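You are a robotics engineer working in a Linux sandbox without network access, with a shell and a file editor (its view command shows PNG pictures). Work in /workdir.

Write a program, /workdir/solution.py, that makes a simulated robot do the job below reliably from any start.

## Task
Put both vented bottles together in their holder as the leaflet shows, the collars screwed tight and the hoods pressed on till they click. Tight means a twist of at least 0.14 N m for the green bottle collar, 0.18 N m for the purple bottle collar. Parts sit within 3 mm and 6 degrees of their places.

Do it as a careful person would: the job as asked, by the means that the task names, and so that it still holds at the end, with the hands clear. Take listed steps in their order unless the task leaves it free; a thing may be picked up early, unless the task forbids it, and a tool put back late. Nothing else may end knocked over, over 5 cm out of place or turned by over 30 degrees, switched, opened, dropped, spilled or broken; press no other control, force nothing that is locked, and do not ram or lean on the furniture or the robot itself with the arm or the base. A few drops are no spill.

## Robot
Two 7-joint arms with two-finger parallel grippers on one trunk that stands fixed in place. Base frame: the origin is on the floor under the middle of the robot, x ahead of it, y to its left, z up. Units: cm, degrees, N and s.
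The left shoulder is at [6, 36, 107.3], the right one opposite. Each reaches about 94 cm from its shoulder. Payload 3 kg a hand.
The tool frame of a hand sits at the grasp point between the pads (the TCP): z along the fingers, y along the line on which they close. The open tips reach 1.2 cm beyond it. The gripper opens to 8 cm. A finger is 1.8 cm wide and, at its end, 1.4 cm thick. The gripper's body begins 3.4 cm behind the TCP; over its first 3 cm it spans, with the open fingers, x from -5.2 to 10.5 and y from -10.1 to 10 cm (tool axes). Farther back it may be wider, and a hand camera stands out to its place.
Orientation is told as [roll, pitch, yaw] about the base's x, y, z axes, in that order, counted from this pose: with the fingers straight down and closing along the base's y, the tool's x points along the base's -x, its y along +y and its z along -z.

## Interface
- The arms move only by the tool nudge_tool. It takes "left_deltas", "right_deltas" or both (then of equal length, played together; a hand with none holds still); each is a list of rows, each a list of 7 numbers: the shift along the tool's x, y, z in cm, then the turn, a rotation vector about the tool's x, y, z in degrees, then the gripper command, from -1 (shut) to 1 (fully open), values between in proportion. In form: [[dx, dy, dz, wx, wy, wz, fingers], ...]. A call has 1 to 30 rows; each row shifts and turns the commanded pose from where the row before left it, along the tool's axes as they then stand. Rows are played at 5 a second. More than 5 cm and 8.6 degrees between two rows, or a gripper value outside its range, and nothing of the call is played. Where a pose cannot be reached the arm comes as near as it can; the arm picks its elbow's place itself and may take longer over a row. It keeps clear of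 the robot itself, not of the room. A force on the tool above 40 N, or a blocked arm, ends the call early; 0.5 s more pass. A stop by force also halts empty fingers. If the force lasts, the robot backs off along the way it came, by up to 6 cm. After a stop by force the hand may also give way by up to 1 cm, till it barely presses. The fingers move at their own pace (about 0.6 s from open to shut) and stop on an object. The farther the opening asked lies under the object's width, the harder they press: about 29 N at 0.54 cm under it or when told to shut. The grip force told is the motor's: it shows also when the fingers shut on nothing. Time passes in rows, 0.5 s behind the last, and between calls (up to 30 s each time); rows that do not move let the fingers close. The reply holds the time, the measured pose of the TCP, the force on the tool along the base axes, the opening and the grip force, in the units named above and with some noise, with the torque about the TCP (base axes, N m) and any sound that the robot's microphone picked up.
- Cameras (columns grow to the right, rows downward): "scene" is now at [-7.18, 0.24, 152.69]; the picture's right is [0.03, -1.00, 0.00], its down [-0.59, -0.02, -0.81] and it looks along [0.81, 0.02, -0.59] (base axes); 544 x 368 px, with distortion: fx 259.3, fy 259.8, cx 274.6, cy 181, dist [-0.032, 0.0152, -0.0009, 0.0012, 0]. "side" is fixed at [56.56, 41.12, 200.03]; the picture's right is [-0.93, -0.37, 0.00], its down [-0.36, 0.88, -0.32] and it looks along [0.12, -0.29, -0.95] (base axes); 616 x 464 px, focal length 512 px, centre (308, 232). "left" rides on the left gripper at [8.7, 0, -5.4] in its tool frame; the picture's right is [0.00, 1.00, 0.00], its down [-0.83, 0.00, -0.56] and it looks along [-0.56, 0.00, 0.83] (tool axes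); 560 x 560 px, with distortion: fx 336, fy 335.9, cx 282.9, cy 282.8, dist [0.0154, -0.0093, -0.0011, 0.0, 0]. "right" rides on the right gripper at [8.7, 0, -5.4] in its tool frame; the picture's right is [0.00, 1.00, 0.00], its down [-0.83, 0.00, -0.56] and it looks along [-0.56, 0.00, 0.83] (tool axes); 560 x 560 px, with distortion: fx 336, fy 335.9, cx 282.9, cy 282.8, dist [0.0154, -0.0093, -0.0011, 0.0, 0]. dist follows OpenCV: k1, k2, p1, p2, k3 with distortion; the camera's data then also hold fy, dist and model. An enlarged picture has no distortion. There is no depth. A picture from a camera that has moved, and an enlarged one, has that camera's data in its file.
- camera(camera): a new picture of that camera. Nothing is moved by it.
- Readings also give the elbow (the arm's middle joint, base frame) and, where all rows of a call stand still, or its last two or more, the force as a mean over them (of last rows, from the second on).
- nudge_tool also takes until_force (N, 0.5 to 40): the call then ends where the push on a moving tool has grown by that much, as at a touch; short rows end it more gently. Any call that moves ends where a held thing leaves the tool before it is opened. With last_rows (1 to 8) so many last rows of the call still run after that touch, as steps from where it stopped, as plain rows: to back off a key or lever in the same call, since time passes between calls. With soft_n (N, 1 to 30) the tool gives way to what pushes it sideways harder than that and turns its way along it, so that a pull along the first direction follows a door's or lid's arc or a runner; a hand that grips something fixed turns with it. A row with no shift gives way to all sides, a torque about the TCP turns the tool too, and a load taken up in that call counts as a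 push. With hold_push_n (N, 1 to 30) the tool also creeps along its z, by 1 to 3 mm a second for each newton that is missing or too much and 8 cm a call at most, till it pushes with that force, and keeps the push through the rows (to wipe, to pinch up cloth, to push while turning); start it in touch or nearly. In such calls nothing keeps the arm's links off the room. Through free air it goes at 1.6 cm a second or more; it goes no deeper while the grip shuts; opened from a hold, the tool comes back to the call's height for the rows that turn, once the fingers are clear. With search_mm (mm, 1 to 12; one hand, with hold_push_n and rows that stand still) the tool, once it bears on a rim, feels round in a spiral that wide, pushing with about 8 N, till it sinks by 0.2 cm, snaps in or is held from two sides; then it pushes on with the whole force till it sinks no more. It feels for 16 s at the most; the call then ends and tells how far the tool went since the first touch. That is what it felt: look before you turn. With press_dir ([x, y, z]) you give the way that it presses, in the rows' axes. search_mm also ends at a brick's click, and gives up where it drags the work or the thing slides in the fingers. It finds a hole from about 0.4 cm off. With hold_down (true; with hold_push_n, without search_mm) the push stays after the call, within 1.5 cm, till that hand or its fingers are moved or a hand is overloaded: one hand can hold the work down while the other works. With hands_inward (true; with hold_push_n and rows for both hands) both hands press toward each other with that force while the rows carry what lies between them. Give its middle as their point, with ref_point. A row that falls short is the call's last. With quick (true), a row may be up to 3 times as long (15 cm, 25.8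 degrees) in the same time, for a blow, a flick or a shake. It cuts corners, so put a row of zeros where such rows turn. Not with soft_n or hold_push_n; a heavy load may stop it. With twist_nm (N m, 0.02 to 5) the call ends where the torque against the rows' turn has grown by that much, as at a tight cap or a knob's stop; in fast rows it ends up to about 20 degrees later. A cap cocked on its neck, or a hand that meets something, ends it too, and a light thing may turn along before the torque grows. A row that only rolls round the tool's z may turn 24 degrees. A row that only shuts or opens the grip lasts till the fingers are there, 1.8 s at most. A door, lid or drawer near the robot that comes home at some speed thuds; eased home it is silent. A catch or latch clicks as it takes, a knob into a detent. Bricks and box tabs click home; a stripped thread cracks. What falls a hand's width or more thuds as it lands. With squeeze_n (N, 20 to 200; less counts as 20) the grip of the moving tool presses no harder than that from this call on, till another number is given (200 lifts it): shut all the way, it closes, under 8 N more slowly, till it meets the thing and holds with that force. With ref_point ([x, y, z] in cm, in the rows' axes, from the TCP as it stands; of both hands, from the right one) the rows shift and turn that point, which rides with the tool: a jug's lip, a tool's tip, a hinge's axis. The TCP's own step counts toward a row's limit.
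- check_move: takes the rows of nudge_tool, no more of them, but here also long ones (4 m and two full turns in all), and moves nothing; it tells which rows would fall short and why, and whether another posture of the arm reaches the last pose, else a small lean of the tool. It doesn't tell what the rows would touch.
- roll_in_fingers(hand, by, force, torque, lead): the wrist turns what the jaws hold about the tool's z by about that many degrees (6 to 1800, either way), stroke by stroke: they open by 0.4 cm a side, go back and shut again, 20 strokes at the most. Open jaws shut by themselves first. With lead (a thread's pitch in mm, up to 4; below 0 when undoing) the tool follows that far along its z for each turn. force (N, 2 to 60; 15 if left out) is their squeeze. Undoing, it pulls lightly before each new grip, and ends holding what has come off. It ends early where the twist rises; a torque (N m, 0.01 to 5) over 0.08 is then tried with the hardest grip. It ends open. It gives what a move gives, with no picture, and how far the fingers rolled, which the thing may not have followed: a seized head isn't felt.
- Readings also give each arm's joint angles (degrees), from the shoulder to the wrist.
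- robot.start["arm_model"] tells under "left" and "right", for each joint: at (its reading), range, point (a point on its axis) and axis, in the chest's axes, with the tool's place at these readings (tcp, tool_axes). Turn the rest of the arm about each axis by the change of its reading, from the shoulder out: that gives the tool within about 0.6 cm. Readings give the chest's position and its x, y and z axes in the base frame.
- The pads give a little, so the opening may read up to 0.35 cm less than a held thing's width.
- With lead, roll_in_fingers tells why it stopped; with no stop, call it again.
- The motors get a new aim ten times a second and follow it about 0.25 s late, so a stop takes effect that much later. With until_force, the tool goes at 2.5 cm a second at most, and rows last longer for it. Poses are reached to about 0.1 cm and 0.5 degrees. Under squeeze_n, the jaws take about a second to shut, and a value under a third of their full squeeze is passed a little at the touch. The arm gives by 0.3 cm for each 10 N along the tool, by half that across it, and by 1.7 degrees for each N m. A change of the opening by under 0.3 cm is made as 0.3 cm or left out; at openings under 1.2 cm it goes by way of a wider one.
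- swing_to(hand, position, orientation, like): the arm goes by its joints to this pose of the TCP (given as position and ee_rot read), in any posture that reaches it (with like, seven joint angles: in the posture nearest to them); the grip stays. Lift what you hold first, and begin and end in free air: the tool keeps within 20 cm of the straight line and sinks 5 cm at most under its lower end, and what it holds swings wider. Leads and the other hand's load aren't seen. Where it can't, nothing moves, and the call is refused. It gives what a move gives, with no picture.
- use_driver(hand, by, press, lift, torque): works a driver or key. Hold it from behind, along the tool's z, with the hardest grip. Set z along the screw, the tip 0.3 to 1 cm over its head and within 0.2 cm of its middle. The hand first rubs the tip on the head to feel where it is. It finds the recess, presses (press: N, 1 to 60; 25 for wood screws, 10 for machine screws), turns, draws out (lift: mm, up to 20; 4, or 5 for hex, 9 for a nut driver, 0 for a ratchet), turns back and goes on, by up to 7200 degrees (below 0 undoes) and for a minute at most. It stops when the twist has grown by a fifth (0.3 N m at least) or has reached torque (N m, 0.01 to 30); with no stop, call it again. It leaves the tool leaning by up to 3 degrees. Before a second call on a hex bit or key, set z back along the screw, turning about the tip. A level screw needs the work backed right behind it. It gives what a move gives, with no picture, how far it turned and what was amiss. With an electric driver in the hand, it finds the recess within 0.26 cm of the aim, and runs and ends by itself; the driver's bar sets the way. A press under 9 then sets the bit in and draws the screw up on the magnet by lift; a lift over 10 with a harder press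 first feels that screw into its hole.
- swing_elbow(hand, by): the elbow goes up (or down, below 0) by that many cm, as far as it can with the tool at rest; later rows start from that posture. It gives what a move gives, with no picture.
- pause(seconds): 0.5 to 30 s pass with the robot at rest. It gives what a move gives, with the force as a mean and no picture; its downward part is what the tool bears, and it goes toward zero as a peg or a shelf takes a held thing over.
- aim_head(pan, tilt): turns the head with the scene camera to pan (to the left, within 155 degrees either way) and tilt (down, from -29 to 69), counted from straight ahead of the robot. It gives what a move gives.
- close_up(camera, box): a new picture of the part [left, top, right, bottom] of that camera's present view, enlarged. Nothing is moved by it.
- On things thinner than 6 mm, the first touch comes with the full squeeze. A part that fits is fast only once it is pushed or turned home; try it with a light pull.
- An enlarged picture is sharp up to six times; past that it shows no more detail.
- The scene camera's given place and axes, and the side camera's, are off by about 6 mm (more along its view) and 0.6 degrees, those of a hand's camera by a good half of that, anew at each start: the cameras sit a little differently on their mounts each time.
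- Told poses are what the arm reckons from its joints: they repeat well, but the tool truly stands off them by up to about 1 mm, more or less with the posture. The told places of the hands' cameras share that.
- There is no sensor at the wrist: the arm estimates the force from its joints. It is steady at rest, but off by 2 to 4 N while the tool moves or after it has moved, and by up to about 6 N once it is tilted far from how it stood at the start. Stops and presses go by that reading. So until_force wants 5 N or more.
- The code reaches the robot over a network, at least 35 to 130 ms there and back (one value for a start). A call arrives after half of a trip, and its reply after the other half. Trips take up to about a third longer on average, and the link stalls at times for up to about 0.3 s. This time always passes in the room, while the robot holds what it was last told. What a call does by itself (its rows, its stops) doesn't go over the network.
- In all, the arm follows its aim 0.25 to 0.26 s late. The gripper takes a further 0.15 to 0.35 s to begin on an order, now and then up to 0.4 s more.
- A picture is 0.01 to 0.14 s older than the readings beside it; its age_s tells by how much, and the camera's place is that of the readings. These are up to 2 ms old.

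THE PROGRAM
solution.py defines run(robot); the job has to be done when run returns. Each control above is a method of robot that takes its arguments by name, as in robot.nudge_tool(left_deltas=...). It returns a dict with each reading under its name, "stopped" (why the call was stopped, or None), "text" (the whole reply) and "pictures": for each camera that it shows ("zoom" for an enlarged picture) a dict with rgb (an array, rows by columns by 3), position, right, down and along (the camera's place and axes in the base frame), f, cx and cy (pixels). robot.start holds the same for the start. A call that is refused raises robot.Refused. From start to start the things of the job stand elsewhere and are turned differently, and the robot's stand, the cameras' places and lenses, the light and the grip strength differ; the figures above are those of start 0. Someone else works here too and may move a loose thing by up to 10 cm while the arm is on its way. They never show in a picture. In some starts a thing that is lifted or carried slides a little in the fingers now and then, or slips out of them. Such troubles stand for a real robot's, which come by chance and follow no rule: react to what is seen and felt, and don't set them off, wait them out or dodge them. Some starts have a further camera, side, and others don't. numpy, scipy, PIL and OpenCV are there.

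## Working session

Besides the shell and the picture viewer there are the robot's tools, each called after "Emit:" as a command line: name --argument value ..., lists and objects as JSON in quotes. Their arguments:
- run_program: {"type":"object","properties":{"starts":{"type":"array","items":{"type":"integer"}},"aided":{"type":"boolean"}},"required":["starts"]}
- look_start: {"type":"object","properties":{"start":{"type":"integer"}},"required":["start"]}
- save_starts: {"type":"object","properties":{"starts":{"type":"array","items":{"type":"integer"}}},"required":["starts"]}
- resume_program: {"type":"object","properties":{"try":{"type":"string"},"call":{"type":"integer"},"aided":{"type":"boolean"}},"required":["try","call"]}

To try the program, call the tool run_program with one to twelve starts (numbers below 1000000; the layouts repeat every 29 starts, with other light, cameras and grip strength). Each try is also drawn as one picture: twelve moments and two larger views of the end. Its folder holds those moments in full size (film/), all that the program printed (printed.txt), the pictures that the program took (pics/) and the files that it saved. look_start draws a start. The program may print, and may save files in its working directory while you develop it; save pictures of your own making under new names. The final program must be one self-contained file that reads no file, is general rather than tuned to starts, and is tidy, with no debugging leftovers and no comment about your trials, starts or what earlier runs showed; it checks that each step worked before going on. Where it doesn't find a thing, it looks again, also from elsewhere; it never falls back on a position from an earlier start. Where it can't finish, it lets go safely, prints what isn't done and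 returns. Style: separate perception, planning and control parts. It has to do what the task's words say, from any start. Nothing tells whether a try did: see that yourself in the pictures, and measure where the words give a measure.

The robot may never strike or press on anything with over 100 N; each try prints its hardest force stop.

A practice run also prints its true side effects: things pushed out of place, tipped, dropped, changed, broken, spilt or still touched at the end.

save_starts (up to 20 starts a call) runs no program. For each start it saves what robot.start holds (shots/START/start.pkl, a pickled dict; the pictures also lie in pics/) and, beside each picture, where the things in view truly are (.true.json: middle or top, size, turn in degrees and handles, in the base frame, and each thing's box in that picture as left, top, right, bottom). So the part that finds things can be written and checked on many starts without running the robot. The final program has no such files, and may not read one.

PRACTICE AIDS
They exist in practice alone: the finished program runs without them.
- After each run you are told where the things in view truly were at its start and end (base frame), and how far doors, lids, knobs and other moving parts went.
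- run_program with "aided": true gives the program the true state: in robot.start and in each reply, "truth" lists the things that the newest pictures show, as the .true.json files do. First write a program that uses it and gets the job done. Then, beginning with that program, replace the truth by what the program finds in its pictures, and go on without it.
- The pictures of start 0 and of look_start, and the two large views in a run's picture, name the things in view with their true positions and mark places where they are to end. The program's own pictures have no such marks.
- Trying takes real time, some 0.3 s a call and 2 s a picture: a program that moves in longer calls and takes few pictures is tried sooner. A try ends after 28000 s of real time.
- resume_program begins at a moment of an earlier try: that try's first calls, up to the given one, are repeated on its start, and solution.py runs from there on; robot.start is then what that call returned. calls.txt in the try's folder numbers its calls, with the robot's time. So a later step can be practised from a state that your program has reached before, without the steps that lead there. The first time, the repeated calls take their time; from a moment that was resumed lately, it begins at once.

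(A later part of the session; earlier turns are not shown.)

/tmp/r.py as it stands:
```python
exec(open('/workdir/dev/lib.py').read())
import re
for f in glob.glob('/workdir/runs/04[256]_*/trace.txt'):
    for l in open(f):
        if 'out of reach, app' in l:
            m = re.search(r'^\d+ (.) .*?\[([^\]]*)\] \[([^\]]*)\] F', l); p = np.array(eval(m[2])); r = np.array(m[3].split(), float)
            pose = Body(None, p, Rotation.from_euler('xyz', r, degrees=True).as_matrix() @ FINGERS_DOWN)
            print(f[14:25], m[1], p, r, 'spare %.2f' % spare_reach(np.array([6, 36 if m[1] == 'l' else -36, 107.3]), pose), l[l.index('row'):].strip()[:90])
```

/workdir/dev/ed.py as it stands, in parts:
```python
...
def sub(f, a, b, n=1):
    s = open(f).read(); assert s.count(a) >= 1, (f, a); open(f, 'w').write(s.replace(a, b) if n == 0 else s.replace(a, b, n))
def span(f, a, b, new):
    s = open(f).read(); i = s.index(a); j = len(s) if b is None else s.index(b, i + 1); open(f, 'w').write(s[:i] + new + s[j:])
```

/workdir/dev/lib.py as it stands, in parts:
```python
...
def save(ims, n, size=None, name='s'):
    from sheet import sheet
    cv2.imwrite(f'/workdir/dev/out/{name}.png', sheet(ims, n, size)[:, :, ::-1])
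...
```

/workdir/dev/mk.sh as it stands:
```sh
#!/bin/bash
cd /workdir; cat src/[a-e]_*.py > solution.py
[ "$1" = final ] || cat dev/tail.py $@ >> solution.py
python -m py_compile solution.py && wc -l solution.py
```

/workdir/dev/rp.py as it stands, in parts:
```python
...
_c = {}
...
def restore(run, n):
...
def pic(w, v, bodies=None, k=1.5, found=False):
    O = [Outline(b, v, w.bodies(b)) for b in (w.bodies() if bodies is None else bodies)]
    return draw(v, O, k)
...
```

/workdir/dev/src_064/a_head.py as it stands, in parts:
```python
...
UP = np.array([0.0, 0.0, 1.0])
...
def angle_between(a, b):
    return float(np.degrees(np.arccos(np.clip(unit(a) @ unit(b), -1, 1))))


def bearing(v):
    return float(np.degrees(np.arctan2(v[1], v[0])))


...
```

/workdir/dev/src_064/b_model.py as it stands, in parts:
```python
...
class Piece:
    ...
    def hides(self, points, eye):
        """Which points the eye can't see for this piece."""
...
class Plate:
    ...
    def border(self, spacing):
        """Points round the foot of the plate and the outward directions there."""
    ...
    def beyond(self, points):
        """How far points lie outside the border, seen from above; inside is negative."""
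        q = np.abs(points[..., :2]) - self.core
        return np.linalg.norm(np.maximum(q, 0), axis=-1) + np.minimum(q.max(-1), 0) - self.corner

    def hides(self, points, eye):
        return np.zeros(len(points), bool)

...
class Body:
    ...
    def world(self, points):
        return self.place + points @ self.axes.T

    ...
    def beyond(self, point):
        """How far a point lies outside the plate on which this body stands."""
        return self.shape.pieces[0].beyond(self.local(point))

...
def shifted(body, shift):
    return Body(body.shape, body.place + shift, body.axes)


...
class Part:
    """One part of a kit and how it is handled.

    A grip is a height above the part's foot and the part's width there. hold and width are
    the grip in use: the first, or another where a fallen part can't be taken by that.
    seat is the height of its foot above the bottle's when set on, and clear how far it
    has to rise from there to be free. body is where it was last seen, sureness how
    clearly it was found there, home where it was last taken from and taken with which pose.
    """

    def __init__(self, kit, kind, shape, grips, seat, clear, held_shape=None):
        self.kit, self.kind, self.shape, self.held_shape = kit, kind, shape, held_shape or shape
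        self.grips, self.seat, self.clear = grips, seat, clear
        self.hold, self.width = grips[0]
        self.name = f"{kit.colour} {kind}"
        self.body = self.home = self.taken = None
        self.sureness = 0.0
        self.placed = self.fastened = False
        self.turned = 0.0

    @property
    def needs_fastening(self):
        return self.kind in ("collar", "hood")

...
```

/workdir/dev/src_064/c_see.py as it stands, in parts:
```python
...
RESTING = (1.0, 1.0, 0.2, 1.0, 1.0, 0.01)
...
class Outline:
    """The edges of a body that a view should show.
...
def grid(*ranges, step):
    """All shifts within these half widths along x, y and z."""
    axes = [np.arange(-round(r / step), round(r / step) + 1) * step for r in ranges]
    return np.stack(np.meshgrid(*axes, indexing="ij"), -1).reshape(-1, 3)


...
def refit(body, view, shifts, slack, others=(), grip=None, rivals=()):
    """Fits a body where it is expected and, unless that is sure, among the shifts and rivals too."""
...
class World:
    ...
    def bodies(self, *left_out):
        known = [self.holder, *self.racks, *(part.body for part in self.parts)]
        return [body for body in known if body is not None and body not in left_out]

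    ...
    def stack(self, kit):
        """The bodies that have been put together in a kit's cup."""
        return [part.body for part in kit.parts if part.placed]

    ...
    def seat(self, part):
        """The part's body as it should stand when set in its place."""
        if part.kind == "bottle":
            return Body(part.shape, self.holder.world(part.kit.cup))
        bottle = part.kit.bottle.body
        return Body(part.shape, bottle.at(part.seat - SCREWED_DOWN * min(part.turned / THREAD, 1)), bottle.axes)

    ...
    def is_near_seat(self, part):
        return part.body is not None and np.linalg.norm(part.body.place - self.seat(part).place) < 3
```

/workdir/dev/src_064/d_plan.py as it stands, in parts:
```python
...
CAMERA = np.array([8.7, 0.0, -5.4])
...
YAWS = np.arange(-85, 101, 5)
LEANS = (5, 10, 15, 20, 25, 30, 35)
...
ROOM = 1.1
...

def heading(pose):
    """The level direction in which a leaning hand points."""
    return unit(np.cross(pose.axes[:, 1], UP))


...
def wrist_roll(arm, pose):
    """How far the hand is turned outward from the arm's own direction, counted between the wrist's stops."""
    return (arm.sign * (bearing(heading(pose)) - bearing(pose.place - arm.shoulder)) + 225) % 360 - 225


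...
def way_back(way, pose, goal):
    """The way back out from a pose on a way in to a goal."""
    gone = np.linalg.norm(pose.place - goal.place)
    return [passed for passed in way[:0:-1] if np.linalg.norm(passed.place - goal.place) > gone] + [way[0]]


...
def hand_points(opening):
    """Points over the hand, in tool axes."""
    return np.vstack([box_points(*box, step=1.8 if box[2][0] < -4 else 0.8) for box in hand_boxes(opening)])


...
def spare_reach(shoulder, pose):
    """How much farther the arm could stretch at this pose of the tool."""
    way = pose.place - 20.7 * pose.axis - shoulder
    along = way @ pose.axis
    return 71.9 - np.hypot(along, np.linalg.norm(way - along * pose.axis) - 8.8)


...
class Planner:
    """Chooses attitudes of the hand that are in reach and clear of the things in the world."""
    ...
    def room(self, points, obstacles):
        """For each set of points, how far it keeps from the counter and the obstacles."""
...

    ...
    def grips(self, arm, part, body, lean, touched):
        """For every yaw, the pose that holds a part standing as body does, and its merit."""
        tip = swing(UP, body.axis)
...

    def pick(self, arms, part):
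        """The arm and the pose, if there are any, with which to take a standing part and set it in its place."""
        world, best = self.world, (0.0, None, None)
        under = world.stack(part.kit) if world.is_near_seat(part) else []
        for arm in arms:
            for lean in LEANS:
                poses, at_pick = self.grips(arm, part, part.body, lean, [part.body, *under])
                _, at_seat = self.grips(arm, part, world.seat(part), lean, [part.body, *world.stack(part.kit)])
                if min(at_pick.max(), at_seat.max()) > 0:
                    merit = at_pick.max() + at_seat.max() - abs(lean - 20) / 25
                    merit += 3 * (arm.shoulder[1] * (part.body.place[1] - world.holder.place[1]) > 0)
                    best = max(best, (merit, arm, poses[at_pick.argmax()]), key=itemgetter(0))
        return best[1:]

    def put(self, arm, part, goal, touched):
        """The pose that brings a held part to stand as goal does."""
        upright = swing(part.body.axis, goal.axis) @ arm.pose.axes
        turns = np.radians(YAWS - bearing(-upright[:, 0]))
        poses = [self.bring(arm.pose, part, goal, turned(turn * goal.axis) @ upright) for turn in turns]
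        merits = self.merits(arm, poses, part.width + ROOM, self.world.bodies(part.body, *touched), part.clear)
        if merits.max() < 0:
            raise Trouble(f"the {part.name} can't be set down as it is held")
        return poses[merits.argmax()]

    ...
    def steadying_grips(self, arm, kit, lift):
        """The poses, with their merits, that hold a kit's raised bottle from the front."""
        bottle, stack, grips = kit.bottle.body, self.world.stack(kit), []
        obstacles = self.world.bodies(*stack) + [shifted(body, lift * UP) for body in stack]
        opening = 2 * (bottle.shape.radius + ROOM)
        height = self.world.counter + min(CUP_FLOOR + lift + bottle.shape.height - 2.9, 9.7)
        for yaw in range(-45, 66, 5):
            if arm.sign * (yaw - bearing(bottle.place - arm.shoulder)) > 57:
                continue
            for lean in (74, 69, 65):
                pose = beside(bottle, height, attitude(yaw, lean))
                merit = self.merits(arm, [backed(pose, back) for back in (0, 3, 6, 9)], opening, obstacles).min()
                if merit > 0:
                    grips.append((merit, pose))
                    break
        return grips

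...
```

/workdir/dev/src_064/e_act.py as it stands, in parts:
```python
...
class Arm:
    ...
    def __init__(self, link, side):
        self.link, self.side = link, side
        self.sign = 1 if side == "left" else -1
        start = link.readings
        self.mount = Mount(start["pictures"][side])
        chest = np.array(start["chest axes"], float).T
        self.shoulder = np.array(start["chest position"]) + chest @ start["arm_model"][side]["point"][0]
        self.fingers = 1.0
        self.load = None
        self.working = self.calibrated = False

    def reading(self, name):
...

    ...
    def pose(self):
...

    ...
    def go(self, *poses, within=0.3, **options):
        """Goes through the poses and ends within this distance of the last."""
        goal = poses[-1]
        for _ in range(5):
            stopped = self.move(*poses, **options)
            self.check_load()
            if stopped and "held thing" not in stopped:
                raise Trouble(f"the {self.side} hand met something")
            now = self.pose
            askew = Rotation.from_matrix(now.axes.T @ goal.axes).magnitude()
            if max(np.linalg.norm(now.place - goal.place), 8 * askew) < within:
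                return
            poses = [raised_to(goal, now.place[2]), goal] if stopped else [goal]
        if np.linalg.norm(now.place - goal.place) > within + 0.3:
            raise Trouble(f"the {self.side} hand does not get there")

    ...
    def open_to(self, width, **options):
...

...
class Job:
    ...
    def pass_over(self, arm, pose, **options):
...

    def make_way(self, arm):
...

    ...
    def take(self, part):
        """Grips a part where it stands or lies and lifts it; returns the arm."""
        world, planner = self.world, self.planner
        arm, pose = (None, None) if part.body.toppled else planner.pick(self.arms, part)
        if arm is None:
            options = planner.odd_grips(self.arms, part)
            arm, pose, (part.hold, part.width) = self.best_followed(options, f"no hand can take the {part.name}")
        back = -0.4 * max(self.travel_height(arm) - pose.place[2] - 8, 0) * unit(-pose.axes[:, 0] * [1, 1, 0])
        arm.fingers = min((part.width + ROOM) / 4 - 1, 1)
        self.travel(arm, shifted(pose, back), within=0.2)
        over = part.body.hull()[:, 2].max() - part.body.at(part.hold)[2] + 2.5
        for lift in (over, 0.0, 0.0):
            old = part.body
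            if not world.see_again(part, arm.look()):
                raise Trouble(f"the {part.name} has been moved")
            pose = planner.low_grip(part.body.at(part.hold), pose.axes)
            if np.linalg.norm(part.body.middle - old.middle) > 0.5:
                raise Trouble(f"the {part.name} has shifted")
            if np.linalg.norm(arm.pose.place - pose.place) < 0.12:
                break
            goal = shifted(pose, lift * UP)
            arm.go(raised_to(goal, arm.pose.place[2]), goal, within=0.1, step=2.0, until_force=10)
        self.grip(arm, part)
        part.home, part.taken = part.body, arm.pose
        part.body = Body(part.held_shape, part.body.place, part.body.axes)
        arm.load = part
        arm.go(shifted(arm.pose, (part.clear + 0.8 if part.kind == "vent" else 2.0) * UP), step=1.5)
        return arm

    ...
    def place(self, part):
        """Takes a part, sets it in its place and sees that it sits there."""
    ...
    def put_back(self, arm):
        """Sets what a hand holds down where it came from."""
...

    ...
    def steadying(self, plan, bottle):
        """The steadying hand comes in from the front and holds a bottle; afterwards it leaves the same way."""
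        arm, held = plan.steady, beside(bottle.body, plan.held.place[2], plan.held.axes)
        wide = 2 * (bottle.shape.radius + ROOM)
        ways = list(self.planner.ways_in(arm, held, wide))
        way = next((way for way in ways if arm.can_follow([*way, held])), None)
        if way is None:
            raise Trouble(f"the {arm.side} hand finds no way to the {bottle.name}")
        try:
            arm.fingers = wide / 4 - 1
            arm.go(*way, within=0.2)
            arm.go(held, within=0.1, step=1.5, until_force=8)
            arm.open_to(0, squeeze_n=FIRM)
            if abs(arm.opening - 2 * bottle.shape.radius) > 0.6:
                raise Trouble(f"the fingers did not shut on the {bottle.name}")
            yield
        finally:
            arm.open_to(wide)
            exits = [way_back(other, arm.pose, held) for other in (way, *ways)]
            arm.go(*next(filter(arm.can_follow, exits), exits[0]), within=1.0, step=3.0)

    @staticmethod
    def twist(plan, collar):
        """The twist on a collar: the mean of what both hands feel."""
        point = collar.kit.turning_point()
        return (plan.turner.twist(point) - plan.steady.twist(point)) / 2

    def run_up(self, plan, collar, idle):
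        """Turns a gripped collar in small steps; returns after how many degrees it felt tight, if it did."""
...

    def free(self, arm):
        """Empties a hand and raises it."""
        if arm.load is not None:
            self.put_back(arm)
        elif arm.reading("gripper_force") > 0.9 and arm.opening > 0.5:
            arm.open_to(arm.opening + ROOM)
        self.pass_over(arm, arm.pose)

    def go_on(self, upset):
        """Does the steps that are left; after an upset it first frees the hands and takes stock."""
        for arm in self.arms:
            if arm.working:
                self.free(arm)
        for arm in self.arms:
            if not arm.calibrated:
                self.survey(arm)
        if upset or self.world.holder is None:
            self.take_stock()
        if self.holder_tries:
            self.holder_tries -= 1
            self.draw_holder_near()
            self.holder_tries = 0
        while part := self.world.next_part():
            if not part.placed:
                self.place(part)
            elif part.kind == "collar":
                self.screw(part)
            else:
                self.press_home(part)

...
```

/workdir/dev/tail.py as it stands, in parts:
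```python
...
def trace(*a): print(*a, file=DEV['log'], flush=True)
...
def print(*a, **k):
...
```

```bash
cd /workdir; python - <<'E'
import glob,re,collections,numpy as np
R=collections.defaultdict(list)
for f in sorted(glob.glob('runs/0[456]*_start*/trace.txt')):
    r=int(f[5:8])
    if r<45 or r in (57,62,55,56,58,59,61): continue
    L=open(f).read().split('\n'); pose=None
    for i,l in enumerate(L):
        m=re.match(r'\d+ [lr] \d+ .*?\[([\d.]+), ([-\d.]+), ([\d.]+)\] \[(.*?)\]',l)
        if m: pose=(float(m[3]),[float(x) for x in m[4].split()])
        m=re.match(r'\s+see_again (\w+) (\w+) (True|False).* q ([\d.]+)',l)
        if m and (m[3]=='False' or 'squeeze_n' in L[i+1] or 'squeeze_n' in L[i+2]) and float(m[4])>0.2:
            R[(m[2],int(round(-pose[1][1]/5)*5))].append(float(m[4]))
for k in sorted(R): print(k,len(R[k]),np.sort(R[k])[:4],np.median(R[k]))
E
cat > dev/y2.py <<'E'
import sys; sys.argv=['x']
exec(open('/workdir/dev/rp.py').read())
class FA:
    def __init__(s,side): s.side=side; s.sign=1 if side=='left' else -1; s.shoulder=np.array([6,36*s.sign,107.3])
arms=[FA('left'),FA('right')]
w,v,P=restore('065_start25',305); part=P['green collar']; pl=Planner(w)
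for lean in LEANS:
    poses,a=pl.grips(arms[0],part,part.body,lean,[part.body]); ps,b=pl.grips(arms[0],part,w.seat(part),lean,[part.body,*w.stack(part.kit)])
    p=poses[a.argmax()]; pts=p.world(hand_points(part.width+ROOM))
    print(lean,'pick %.2f yaw %d seat %.2f yaw %d'%(a.max(),YAWS[a.argmax()],b.max(),YAWS[b.argmax()]),'cam %.2f'%(p.world(CAMERA)[2]-w.counter),'room %.2f'%pl.room(pts[None],w.bodies(part.body))[0],'reach %.1f'%spare_reach(arms[0].shoulder,shifted(ps[b.argmax()],5.8*UP)))
w,v,P=restore('065_start25',309); part=P['green collar']
o=Outline(part.body,v,w.bodies(part.body)); print(o.share_in_view,len(o.points),o.border.sum())
save([pic(w,v,[part.body]+w.racks)],1,700)
E
python dev/y2.py
```

```text
('bottle', 20) 130 [0.77 0.77 0.77 0.77] 0.83
('collar', 5) 4 [0.83 0.83 0.85 0.86] 0.84
('collar', 10) 56 [0.64 0.65 0.65 0.7 ] 0.9
('collar', 15) 21 [0.6  0.61 0.61 0.62] 0.66
('collar', 20) 19 [0.51 0.53 0.55 0.57] 0.63
('collar', 25) 16 [0.54 0.6  0.62 0.62] 0.655
('collar', 30) 4 [0.46 0.55 0.61 0.69] 0.5800000000000001
('collar', 35) 8 [0.33 0.35 0.35 0.37] 0.37
('hood', 20) 105 [0.74 0.77 0.77 0.78] 0.86
('teat', 20) 203 [0.75 0.75 0.76 0.76] 0.87
('vent', 20) 122 [0.69 0.69 0.7  0.71] 0.77
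5 pick 5.83 yaw -30 seat -1.00 yaw -85 cam 7.23 room 0.30 reach -2.1
10 pick 6.09 yaw -35 seat 7.44 yaw -25 cam 6.41 room 0.36 reach 0.9
15 pick 5.07 yaw -15 seat 8.39 yaw -25 cam 5.56 room 0.12 reach 2.8
20 pick 4.78 yaw 45 seat 8.49 yaw -25 cam 4.69 room 0.28 reach 4.7
25 pick 5.35 yaw 45 seat 8.49 yaw -25 cam 3.80 room 0.34 reach 6.4
30 pick 5.89 yaw 45 seat 8.49 yaw -25 cam 2.90 room 0.39 reach 8.1
35 pick 6.11 yaw 45 seat 8.49 yaw -25 cam 1.99 room 0.44 reach 9.6
0.9841269841269841 178 150
```

View /workdir/dev/out/s.png

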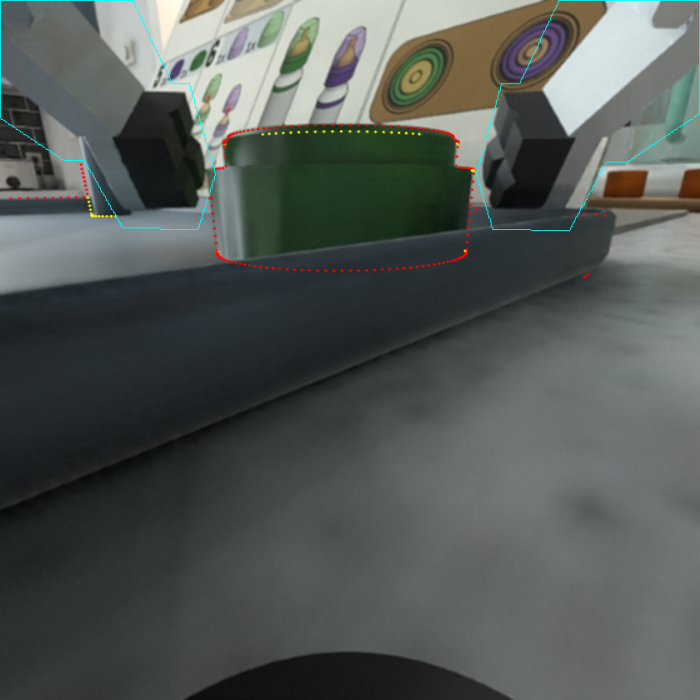

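```bash
cd /workdir; sed -n 1,214p src/b_model.py; cat dev/ed.py
```

```text
# ----------------------------------------------------------------------------
# What the parts and the hand look like
# ----------------------------------------------------------------------------

COUNTER = 91.0
RACK_FLOOR = 0.4
VENT_ON_POST = 1.3
CUP_FLOOR = 0.8
CUP_APART = 10.35
CUP_WIDTH = 5.96
CUP_HOLD = np.array([CUP_APART / 2, 0.0, 2.6])

# A collar turns at least this many degrees till it is tight, and sinks this far.
THREAD = 540
SCREWED_DOWN = 0.5

# The share of its width that a part keeps in the grip; the soft teat's follows the opening.
SQUASH = {"bottle": 0.97, "vent": 0.975, "collar": 1.0, "hood": 1.0}

# The tilts at which a part that has fallen comes to rest, the likeliest first,
# and the tilt from which it falls back onto its foot.
FALLEN = {"bottle": (90,), "vent": (80,), "teat": (112, 95, 15), "collar": (90, 180, 160, 15),
          "hood": (100, 88, 180, 162, 140, 15)}
RIGHTS_ITSELF = {"bottle": 12, "vent": -1, "teat": 35, "collar": 35, "hood": 28}

# How far aside, too high and askew a part may look and still count as in its place.
SEATED = {"bottle": (0.45, 0.3, 6), "vent": (0.45, 0.3, 6), "teat": (0.45, 0.35, 8),
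          "collar": (1.0, 0.75, 10), "hood": (0.6, 0.6, 8)}

# Hue, its half width, and the saturations at which likeness rises and falls.
PAINTS = {
    "tan": (34, 7, (0.22, 0.36, 1.0, 1.1)),
    "blue": (213, 8, (0.36, 0.48, 1.0, 1.1)),
    "slate": (208, 10, (0.11, 0.18, 0.34, 0.44)),
    "green": (119, 14, (0.27, 0.40, 1.0, 1.1)),
    "purple": (260, 12, (0.30, 0.42, 1.0, 1.1)),
    "green band": (122, 16, (0.10, 0.28, 1.0, 1.1)),
    "purple band": (258, 14, (0.12, 0.28, 1.0, 1.1)),
    "pale green": (118, 18, (0.07, 0.15, 0.34, 0.48)),
    "pale purple": (260, 14, (0.09, 0.17, 0.36, 0.48)),
}


def block(x, y, z):
    """The eight corners of a box given by three ranges."""
    return np.array([[a, b, c] for a in x for b in y for c in z], float)


# The middle of the pads in tool axes.
PAD = np.array([0.0, 0.0, 0.3])

# One finger in tool axes, y counted from its pad, with a margin all round.
FINGER_BLOCKS = [block((-1.0, 1.0), (-0.08, 1.55), (-0.7, 1.3)),
                 np.vstack([block((-1.05, 1.05), (0.3, 1.9), (-0.7, -0.3)),
                            block((-1.3, 1.3), (0.9, 3.5), (-3.6, -2.6))])]


class Piece:
    """A solid of revolution: a closed line of (radius, height) points round an upright axis."""

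    CELL = 0.02

    def __init__(self, profile, at=(0.0, 0.0)):
        self.profile = np.array(profile, float)
        self.at = np.array([*at, 0.0])
        self.radius, self.height = self.profile.max(0)
        self.low = self.profile[:, 1].min()
        self.levels = np.linspace(0, self.height, 60)
        line = np.linspace(self.profile[:-1], self.profile[1:], 20).reshape(-1, 2)
        self.girths = [line[line[:, 1] > level - 0.7, 0].max() for level in self.levels]
        cells = (self.profile + [0, 0.2]) / self.CELL
        self.solid = np.zeros((int(cells[:, 1].max()) + 12, int(cells[:, 0].max()) + 12), np.uint8)
        cv2.fillPoly(self.solid, [np.round(cells * 8).astype(np.int32)], 1, shift=3)
        self.solid = cv2.erode(self.solid, np.ones((5, 5), np.uint8), borderType=cv2.BORDER_REPLICATE)

    def holds(self, points):
        """Which points, in the part's axes, lie inside the material."""
        q = points - self.at
        column = np.minimum(np.hypot(q[..., 0], q[..., 1]) / self.CELL + 0.5, self.solid.shape[1] - 1)
        row = np.clip((q[..., 2] + 0.2) / self.CELL + 0.5, 0, self.solid.shape[0] - 1)
        return self.solid[row.astype(int), column.astype(int)] > 0

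    def hides(self, points, eye):
        """Which points the eye can't see for this piece."""
        way = unit(eye - points)
        to_middle = self.at + UP * (self.low + self.height) / 2 - points
        reach = np.hypot(self.radius, (self.height - self.low) / 2)
        nearest = np.sum(to_middle * way, -1)
        chord = reach ** 2 - np.sum(to_middle ** 2, -1) + nearest ** 2
        half = np.sqrt(np.maximum(chord, 0))
        first = np.maximum(nearest - half, 0.05)
        last = np.minimum(nearest + half, np.linalg.norm(eye - points, axis=-1))
        tried = last > first
        steps = first[tried, None] + (last - first)[tried, None] * np.linspace(0, 1, 72)
        hidden = np.zeros(len(points), bool)
        hidden[tried] = self.holds(points[tried, None] + steps[..., None] * way[tried, None]).any(1)
        return hidden

    def edges(self, eye, spacing):
        """Points on rings and side lines: place, tangent, rank (2 contour, 1 crease, 0 neither), profile index."""
        found = []
        to_eye = eye - self.at
        facing, distance = np.arctan2(to_eye[1], to_eye[0]), np.hypot(*to_eye[:2])
        count = len(self.profile)
        for i, (r, z) in enumerate(self.profile):
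            if r < 0.1:
                continue
            before, after = self.profile[i] - self.profile[i - 1], self.profile[(i + 1) % count] - self.profile[i]
            a = facing + np.linspace(0, 2 * np.pi, max(10, int(2 * np.pi * r / spacing)), endpoint=False)
            ring = np.stack([r * np.cos(a), r * np.sin(a), np.full_like(a, z)], -1)
            along = np.stack([-np.sin(a), np.cos(a), 0 * a], -1)
            sight = np.stack([distance * np.cos(a - facing) - r, np.full_like(a, to_eye[2] - z)], -1)
            contour = (sight @ (before[::-1] * [1, -1])) * (sight @ (after[::-1] * [1, -1])) < 0
            rank = np.where(contour, 2, angle_between(before, after) > 42)
            found.append((ring, along, rank, np.full(len(a), float(i))))
            if abs(after[1]) < 0.3:
                continue
            slope = after[0] / after[1]
            cosine = (r + slope * (to_eye[2] - z)) / max(distance, 1e-6)
            if abs(cosine) < 1:
                n = max(2, int(np.linalg.norm(after) / spacing))
                share = (np.arange(n) + 0.5) / n
                for a in facing + np.arccos(cosine) * np.array([1, -1]):
                    spread = np.array([[np.cos(a), np.sin(a), 0], [0, 0, 1]])
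                    found.append(((self.profile[i] + share[:, None] * after) @ spread,
                                  np.tile(unit(after @ spread), (n, 1)), np.full(n, 2), i + share))
        points, along, rank, index = (np.concatenate(column) for column in zip(*found))
        return points + self.at, along, rank, index

    def hulls(self):
        """Sets of points whose convex hulls make up the piece."""
        a = np.linspace(0, 2 * np.pi, 48, endpoint=False)
        r, z = self.profile[:, :1], self.profile[:, 1:]
        rings = np.stack([r * np.cos(a), r * np.sin(a), z + 0 * a], -1) + self.at
        return np.concatenate([rings, np.roll(rings, 1, 0)], 1)


class Plate:
    """A flat rectangle with round corners."""

    def __init__(self, length, width, corner, height, inset=0.0):
        self.core = np.array([length / 2 - corner, width / 2 - corner])
        self.corner, self.height, self.inset, self.radius = corner, height, inset, width / 2

    def border(self, spacing):
        """Points round the foot of the plate and the outward directions there."""
        points, outward = [], []
        for quarter, signs in enumerate([(1, 1), (-1, 1), (-1, -1), (1, -1)]):
            a = (quarter + np.linspace(0, 1, 2 + int(1.6 * self.corner / spacing))) * np.pi / 2
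            arc = np.stack([np.cos(a), np.sin(a)], -1)
            length = 2 * self.core[quarter % 2]
            run = np.arange(spacing, length, spacing)[:, None] * [-arc[-1, 1], arc[-1, 0]]
            bend = self.core * signs + self.corner * arc
            points += [bend, bend[-1] + run]
            outward += [arc, np.tile(arc[-1], (len(run), 1))]
        return (np.pad(np.vstack(v), ((0, 0), (0, 1))) for v in (points, outward))

    def beyond(self, points):
        """How far points lie outside the border, seen from above; inside is negative."""
        q = np.abs(points[..., :2]) - self.core
        return np.linalg.norm(np.maximum(q, 0), axis=-1) + np.minimum(q.max(-1), 0) - self.corner

    def hides(self, points, eye):
        return np.zeros(len(points), bool)

    def edges(self, eye, spacing):
        points, outward = self.border(2 * spacing)
        far = np.sum((eye - points) * outward, -1) < 0
        points = np.where(far[:, None], points + self.height * UP, points - self.inset * outward)
        return points, np.cross(UP, outward), np.zeros(len(far), int), -1.0 - far

    def hulls(self):
        points, outward = self.border(1.0)
        return np.vstack([points - self.inset * outward, points + self.height * UP])[None]


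class Shape:
    """A kind of thing: its pieces and paint.

    mark is the height and radius of the painted bulk. band names the two profile
    points between which alone a clear bottle is painted.
    """

    def __init__(self, pieces, paint, mark, band=None):
        self.pieces, self.paint, self.mark, self.band = pieces, paint, mark, band
        self.radius = max(p.radius for p in pieces)
        self.height = max(p.height for p in pieces)


class Body:
    """A thing of a known shape: where the middle of its foot is and how it is turned."""

    def __init__(self, shape, place, axes=None):
        self.shape = shape
        self.place = np.array(place, float)
        self.axes = np.eye(3) if axes is None else np.array(axes, float)

    @property
    def axis(self):
        return unit(self.axes[:, 2])

    @property
    def tilt(self):
        return angle_between(self.axis, UP)

    @property
    def toppled(self):
        return self.tilt > 30

    @property
    def middle(self):
        """The middle of the painted bulk, which pictures pin down best."""
        return self.at(self.shape.mark[0])

A, B, C, D, E, T = 'src/a_head.py', 'src/b_model.py', 'src/c_see.py', 'src/d_plan.py', 'src/e_act.py', 'dev/tail.py'
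def sub(f, a, b, n=1):
    s = open(f).read(); assert s.count(a) >= 1, (f, a); open(f, 'w').write(s.replace(a, b) if n == 0 else s.replace(a, b, n))
def span(f, a, b, new):
    s = open(f).read(); i = s.index(a); j = len(s) if b is None else s.index(b, i + 1); open(f, 'w').write(s[:i] + new + s[j:])
```

```bash
cd /workdir; python - <<'E'
exec(open('dev/ed.py').read())
sub(B,'''    def hides(self, points, eye):
        return np.zeros(len(points), bool)
''','''    def hides(self, points, eye):
        """Which points on the plate the eye can't see for a rim of the plate's height."""
        share = (self.height - points[:, 2]) / np.maximum(eye[2] - points[:, 2], 0.1)
        rim_high = points + share[:, None] * (eye - points)
        return (share > 0) & (self.beyond(points) < -0.5) & (self.beyond(rim_high) > -0.4)
''')
sub(B,'''    clearly it was found there, home where it was last taken from and taken with which pose.
''','''    clearly it was found there, home where it was last taken from and taken with which pose.
    tried holds the poses chosen for taking it so far.
''')
sub(B,'''        self.turned = 0.0

    @property
    def needs''','''        self.turned = 0.0
        self.tried = []

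    @property
    def needs''')
sub(D,'''def heading(pose):''','''def apart(first, last):
    """How much two poses differ: by their distance or by the arc that the hand's ends swing through."""
    askew = Rotation.from_matrix(first.axes.T @ last.axes).magnitude()
    return max(np.linalg.norm(first.place - last.place), 8 * askew)


def heading(pose):''')
span(D,'    def pick(self, arms, part):','    def put(self','''    def drawback(self, part, pose):
        """What speaks against taking a part at a pose: a camera near the counter, and like grips that failed."""
        too_low = max(self.world.counter + 3.5 - pose.world(CAMERA)[2], 0)
        return too_low + 2.0 * sum(apart(pose, old) < 2.0 for old in part.tried)

    def pick(self, arms, part):
        """The arm and the pose, if there are any, with which to take a standing part and set it in its place."""
        world, options = self.world, []
        under = world.stack(part.kit) if world.is_near_seat(part) else []
        for arm, lean in product(arms, LEANS):
            poses, at_pick = self.grips(arm, part, part.body, lean, [part.body, *under])
            _, at_seat = self.grips(arm, part, world.seat(part), lean, [part.body, *world.stack(part.kit)])
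            own_side = arm.shoulder[1] * (part.body.place[1] - world.holder.place[1]) > 0
            shared = at_seat.max() - abs(lean - 20) / 25 + 3 * own_side
            options += [(shared + merit - self.drawback(part, pose), arm, pose)
                        for pose, merit in zip(poses, at_pick) if min(merit, at_seat.max()) > 0]
        return max(options, key=itemgetter(0), default=(0.0, None, None))[1:]

''')
sub(D,'''                    grips.append((merit, pose))
''','''                    # With a nearly straight wrist the arm keeps little room from the turning hand.
                    grips.append((merit - 2.0 * (abs(wrist_roll(arm, pose)) < 20), pose))
''')
sub(E,'''            askew = Rotation.from_matrix(now.axes.T @ goal.axes).magnitude()
            if max(np.linalg.norm(now.place - goal.place), 8 * askew) < within:
''','''            if apart(now, goal) < within:
''')
sub(E,'''        back = -0.4 * max(''','''        part.tried.append(pose)
        back = -0.4 * max(''')
sub(E,'''        self.load = None
        self.working''','''        self.load = self.came_in = None
        self.working''')
sub(E,'''            arm.fingers = wide / 4 - 1
            arm.go(*way, within=0.2)''','''            arm.fingers, arm.came_in = wide / 4 - 1, (held, [way, *ways])
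            arm.go(*way, within=0.2)''')
sub(E,'''            arm.open_to(wide)
            exits = [way_back(other, arm.pose, held) for other in (way, *ways)]
            arm.go(*next(filter(arm.can_follow, exits), exits[0]), within=1.0, step=3.0)
''','''            arm.open_to(wide)
            self.withdraw(arm)

    @staticmethod
    def withdraw(arm):
        """Takes a steadying hand back out by a way that its joints can follow."""
        held, ways = arm.came_in
        exits = [way_back(way, arm.pose, held) for way in ways]
        arm.go(*next(filter(arm.can_follow, exits), exits[0]), within=1.0, step=3.0)
        arm.came_in = None
''')
span(E,'    def free(self, arm):','        for arm in self.arms:\n            if not arm.calibrated','''    def free(self, arm):
        """Empties a hand and raises it; one that is still round a bottle first backs out."""
        if arm.came_in is not None:
            self.make_way(arm)
            with suppress(Trouble):
                self.withdraw(arm)
            arm.came_in, arm.working = None, True
        elif arm.load is not None:
            self.put_back(arm)
        elif arm.reading("gripper_force") > 0.9 and arm.opening > 0.5:
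            arm.open_to(arm.opening + ROOM)
        self.pass_over(arm, arm.pose)

    def go_on(self, upset):
        """Does the steps that are left; after an upset it first frees the hands and takes stock."""
        for arm in sorted(self.arms, key=lambda arm: not arm.working):
            if arm.working or arm.came_in is not None:
                self.free(arm)
''')
E
python dev/y2.py; cat > dev/y3.py <<'E'
import sys; sys.argv=['x']
exec(open('/workdir/dev/rp.py').read())
import re,time
class FA:
    def __init__(s,side): s.side=side; s.sign=1 if side=='left' else -1; s.shoulder=np.array([6,36*s.sign,107.3])
arms=[FA('left'),FA('right')]
w,v,P=restore('065_start25',305); part=P['green collar']; pl=Planner(w)
for i in range(8):
    t=time.time(); a,p=pl.pick(arms,part); part.tried.append(p); print(a.side,'yaw %.0f lean %.0f'%(bearing(heading(p)),angle_between(p.axis,-UP)),'%.1fs'%(time.time()-t))
# all close looks, before and after
for run in ['065_start25']+sorted(f[5:] for f in glob.glob('runs/063_start*')):
    L=open(f'runs/{run}/trace.txt').read().split('\n'); out=[]
    for i,l in enumerate(L):
        m=re.match(r'\s+see_again (\w+ (\w+)) (True|False).* q ([\d.]+)',l)
        if m and m[2] in('collar',) and (m[3]=='False' or 'squeeze_n' in L[i+1] or 'squeeze_n' in L[i+2]):
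            n=int(L[i-1].split()[0]); w,v,P=restore(run,n); p=P[m[1]]
            b,q=refit(p.body,v,grid(1.5,1.5,0,step=0.15),RESTING,w.bodies(p.body)); out.append('%s->%.2f'%(m[4],q))
    print(run,*out); _c.clear()
E
python dev/y3.py
```

```text
5 pick 5.83 yaw -30 seat -1.00 yaw -85 cam 7.23 room 0.30 reach -2.1
10 pick 6.09 yaw -35 seat 7.44 yaw -25 cam 6.41 room 0.36 reach 0.9
15 pick 5.07 yaw -15 seat 8.39 yaw -25 cam 5.56 room 0.12 reach 2.8
20 pick 4.78 yaw 45 seat 8.49 yaw -25 cam 4.69 room 0.28 reach 4.7
25 pick 5.35 yaw 45 seat 8.49 yaw -25 cam 3.80 room 0.34 reach 6.4
30 pick 5.89 yaw 45 seat 8.49 yaw -25 cam 2.90 room 0.39 reach 8.1
35 pick 6.11 yaw 45 seat 8.49 yaw -25 cam 1.99 room 0.44 reach 9.6
0.8310405643738976 136 109
left yaw 45 lean 25 1.1s
left yaw -15 lean 15 1.1s
left yaw -0 lean 15 1.1s
left yaw -35 lean 10 1.1s
left yaw 15 lean 15 1.0s
left yaw 30 lean 15 1.0s
left yaw 45 lean 25 1.0s
left yaw -50 lean 10 1.0s
065_start25 0.73->0.73 0.38->0.58 0.37->0.56 0.35->0.52 0.37->0.55 0.38->0.57 0.35->0.54 0.37->0.55 0.33->0.53
063_start116 0.61->0.61 0.92->0.92
063_start117 0.61->0.61 0.93->0.93
063_start118 0.66->0.66 0.91->0.91
063_start119 0.63->0.63 0.01->0.01 0.69->0.69
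063_start120 0.67->0.67 0.89->0.89
063_start121 0.64->0.64 0.91->0.91
063_start122 0.67->0.67 0.91->0.91
063_start123 0.65->0.65 0.89->0.89
063_start124 0.72->0.72 0.00->0.00 0.82->0.82
063_start125 0.66->0.66 0.86->0.86
063_start126 0.67->0.67 0.87->0.87
063_start127 0.00->0.00 0.59->0.59 0.88->0.88
```

```bash
cd /workdir; sed -n 384,402p runs/065_start22/trace.txt | cut -c1-150; awk 'NR>384 && NR<464' runs/065_start22/trace.txt | grep -c twist_nm; sed -n 300,305p runs/065_start22/calls.txt; n=$(awk 'NR>384 && NR<464' runs/065_start22/trace.txt | grep camera | tail -1 | cut -d' ' -f1); echo $n; python dev/resume.py 065_start22 $n "c = P['purple collar']; c.turned = 240; job.holder_tries = 0; L.fingers = 5.5/4-1; R.fingers = 6.9/4-1" "held = R.pose; R.came_in = (held, list(job.planner.ways_in(R, held, 6.8)))" "job.go_on_ = job.go_on; job.go_on = lambda upset: job.go_on_(True)"
```

```text
# plan right 15 turn 40 lean 0 20 0.0
230 l 10  [73.48, 1.11, 112.33] [-2. -1. 40.] F [-2.1, 1.2, -1.1] Tz 0.06 w 5.46 0.1 j -129 -56 117 41 48 96 54 
231 camera {'camera': 'left'}
     see_collar True err [-0.    0.06  0.04] tilt 0.0/0 yaw -107 bottle -67 z 101.6 q 0.80 0.1s
232 l 6 {'until_force': 10} [73.41, 0.79, 105.72] [-0. -0. 40.] F [1.1, 0.5, 0.0] Tz 0.16 w 5.46 0.0 j -124 -58 117 51 49 90 51 
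233 l 1 {'until_force': 10} [73.52, 0.87, 105.76] [ 0.  0. 40.] F [0.6, 0.5, 0.9] Tz 0.01 w 5.46 0.1 j -125 -59 117 50 49 91 51 
234 camera {'camera': 'left'}
     see_collar True err [0.02 0.08 0.04] tilt 0.0/0 yaw -107 bottle -67 z 101.6 q 0.88 0.1s
235 camera {'camera': 'left'}
     see_collar True err [0.02 0.08 0.04] tilt 0.0/0 yaw -107 bottle -67 z 101.6 q 0.88 0.1s
236 l 3 {'until_force': 10} [73.53, 0.88, 103.43] [-0. -0. 40.] F [-2.1, 0.7, 0.2] Tz -0.05 w 5.46 0.1 j -123 -58 120 55 47 87 50 
237 camera {'camera': 'left'}
     see_collar True err [0.01 0.05 0.04] tilt 0.0/0 yaw -107 bottle -67 z 101.6 q 0.85 0.1s
238 check_move every row is in reach
239 r 16  [67.72, -0.66, 99.51] [ -0. -69.  15.] F [1.5, 0.7, -1.3] Tz 0.17 w 6.92 0.0 j -76 -90 95 109 142 25 -55 
240 r 4 {'until_force': 8} [72.75, 0.63, 99.47] [ -0. -69.  15.] F [1.6, 0.8, -1.4] Tz 0.12 w 6.92 0.1 j -86 -84 99 96 140 20 -59 
241 r 1 {'squeeze_n': 40} [72.8, 0.64, 99.47] [ -0. -69.  15.] F [1.5, 0.4, -1.5] Tz 0.25 w 4.31 29.8 j -86 -84 99 96 140 20 -59 
242 l 1  [73.54, 0.89, 103.47] [-0. -0. 40.] F [-0.7, 0.7, -0.4] Tz 0.07 w 5.46 0.1 j -123 -58 120 55 47 87 50 
243 l 1  [73.54, 0.89, 103.47] [-0. -0. 40.] F [-0.8, 0.7, -0.3] Tz 0.09 w 5.46 0.1 j -123 -58 120 55 47 87 50 
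12
300 471.2 s nudge_tool
301 472.4 s nudge_tool
302 472.6 s check_move
303 473.3 s nudge_tool
304 474.1 s nudge_tool
305 475.6 s nudge_tool
237
2194 solution.py
```

Emit:
resume_program --try "065_start22" --call 304 --aided true

```text
start 22: the program ran to its end; ended at 991 s after 333 calls; force stops 0; side effects: none; picture: runs/066_start22/film.png
truly, at the start (base frame, cm): twin bottle holder middle [74.6, 5.8, 92.8], turned -92.0 degrees; tall vented bottle middle [75.8, 30.4, 98.1], turned -91.0 degrees; wide vent tube middle [76.5, 38.4, 98.1], turned 179.0 degrees; wide latex teat middle [68.2, 22.6, 93.4], turned 179.0 degrees; short vented bottle middle [76.4, -21.4, 96.6], turned -87.0 degrees; narrow vent tube middle [77.3, -29.4, 96.6], turned -177.0 degrees; narrow latex teat middle [68.4, -13.8, 93.4], turned -177.0 degrees; green bottle collar middle [75.6, 21.9, 92.5], turned 179.0 degrees; green teat hood middle [67.8, 30.6, 93.6], turned 179.0 degrees; purple bottle collar middle [75.9, -12.9, 92.5], turned -177.0 degrees; purple teat hood middle [68.4, -21.9, 93.6], turned -177.0 degrees; tall bottle rack middle [71.8, 30.0, 96.2], turned -91.0 degrees; bottle leaflet middle [91.5, 38.5, 104.3], turned -90.0 degrees; short bottle rack middle [72.3, -21.1, 94.7], turned -87.0 degrees
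truly, at the end (base frame, cm): twin bottle holder middle [74.9, 5.7, 92.8], turned -102.0 degrees; tall vented bottle middle [76.0, 10.7, 98.5], turned -110.0 degrees; wide vent tube middle [76.0, 10.7, 101.0], turned 154.0 degrees; wide latex teat middle [76.0, 10.7, 107.5], turned 142.0 degrees; short vented bottle middle [73.7, 0.6, 97.0], turned -77.0 degrees; narrow vent tube middle [73.8, 0.7, 99.5], turned -163.0 degrees; narrow latex teat middle [73.8, 0.7, 104.5], turned 162.0 degrees; green bottle collar middle [76.0, 10.7, 105.2], turned -77.0 degrees; green teat hood middle [76.0, 10.7, 108.0], turned 164.0 degrees; purple bottle collar middle [73.7, 0.6, 102.2], turned 14.0 degrees; purple teat hood middle [73.7, 0.6, 105.0], turned -162.0 degrees; tall bottle rack middle [71.8, 30.0, 96.2], turned -91.0 degrees; short bottle rack middle [72.3, -21.1, 94.7], turned -87.0 degrees
plan left 25 turn 50 lean 0 30 0.0
plan right -15 turn 20 lean 3 70 0.0
undone []
calls 333 pics 32 real 1123 cpu 16
```

```bash
cd /workdir; head -16 runs/066_start22/trace.txt | cut -c1-190; grep -c STOP runs/066_start22/trace.txt; grep -c snap runs/066_start22/trace.txt; dev/mk.sh
```

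```text
1 pause {'seconds': 0.5}
2 l 4  [73.47, 0.97, 112.43] [-2. -1. 40.] F [-0.4, -0.5, -0.3] Tz 0.02 w 5.49 0.0 j -129 -57 115 40 51 97 53 
3 l 13  [48.05, 37.94, 118.05] [  0. -15.   0.] F [-0.8, 1.0, -0.1] Tz -0.08 w 5.49 0.1 j -51 -45 37 137 33 68 -29 
4 check_move every row is in reach
5 r 22  [48.02, -37.89, 118.04] [  0. -15.  -0.] F [-0.1, 0.2, -1.4] Tz 0.07 w 6.89 0.1 j -63 -52 43 136 42 74 -36 
6 r 2  [48.06, -37.98, 118.03] [  0. -15.  -0.] F [-0.5, 0.1, -1.4] Tz 0.03 w 6.89 0.1 j -63 -52 43 136 42 74 -36 
7 r 14  [63.4, 9.4, 114.13] [ -0. -10. -15.] F [-0.9, 0.1, -1.5] Tz -0.04 w 6.89 0.0 j -98 -59 94 62 54 91 31 
8 r 1  [63.71, 9.3, 114.31] [  0. -10. -15.] F [-1.1, 0.9, -1.3] Tz 0.07 w 6.89 0.0 j -99 -59 95 62 55 91 31 
9 camera {'camera': 'right'}
10 r 7  [65.99, 1.42, 115.23] [-0. -5. 25.] F [0.1, -0.9, -0.5] Tz 0.03 w 6.89 0.2 j -101 -52 97 70 53 91 -16 
11 camera {'camera': 'right'}
     see_holder False err [-0.2   0.23  0.06] tilt 0.0/0 q 0.55 0.3s
     find_holder True err [0.08 0.06 0.08] tilt 0.0/0 q 0.14 2.8s
     see_stack True err [-0.01  0.03  0.3 ] tilt 0.3/0 q 0.81 0.0s
     sits purple collar True [ 0.11 -0.06 -0.11] tilt 0.1 q 0.83 0.0s
     see_seated purple collar True err [ 0.07 -0.02  0.12] tilt 0.4/0 yaw -14 bottle -66 z 101.4 q 0.83 0.1s
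3
2
2174 solution.py
```

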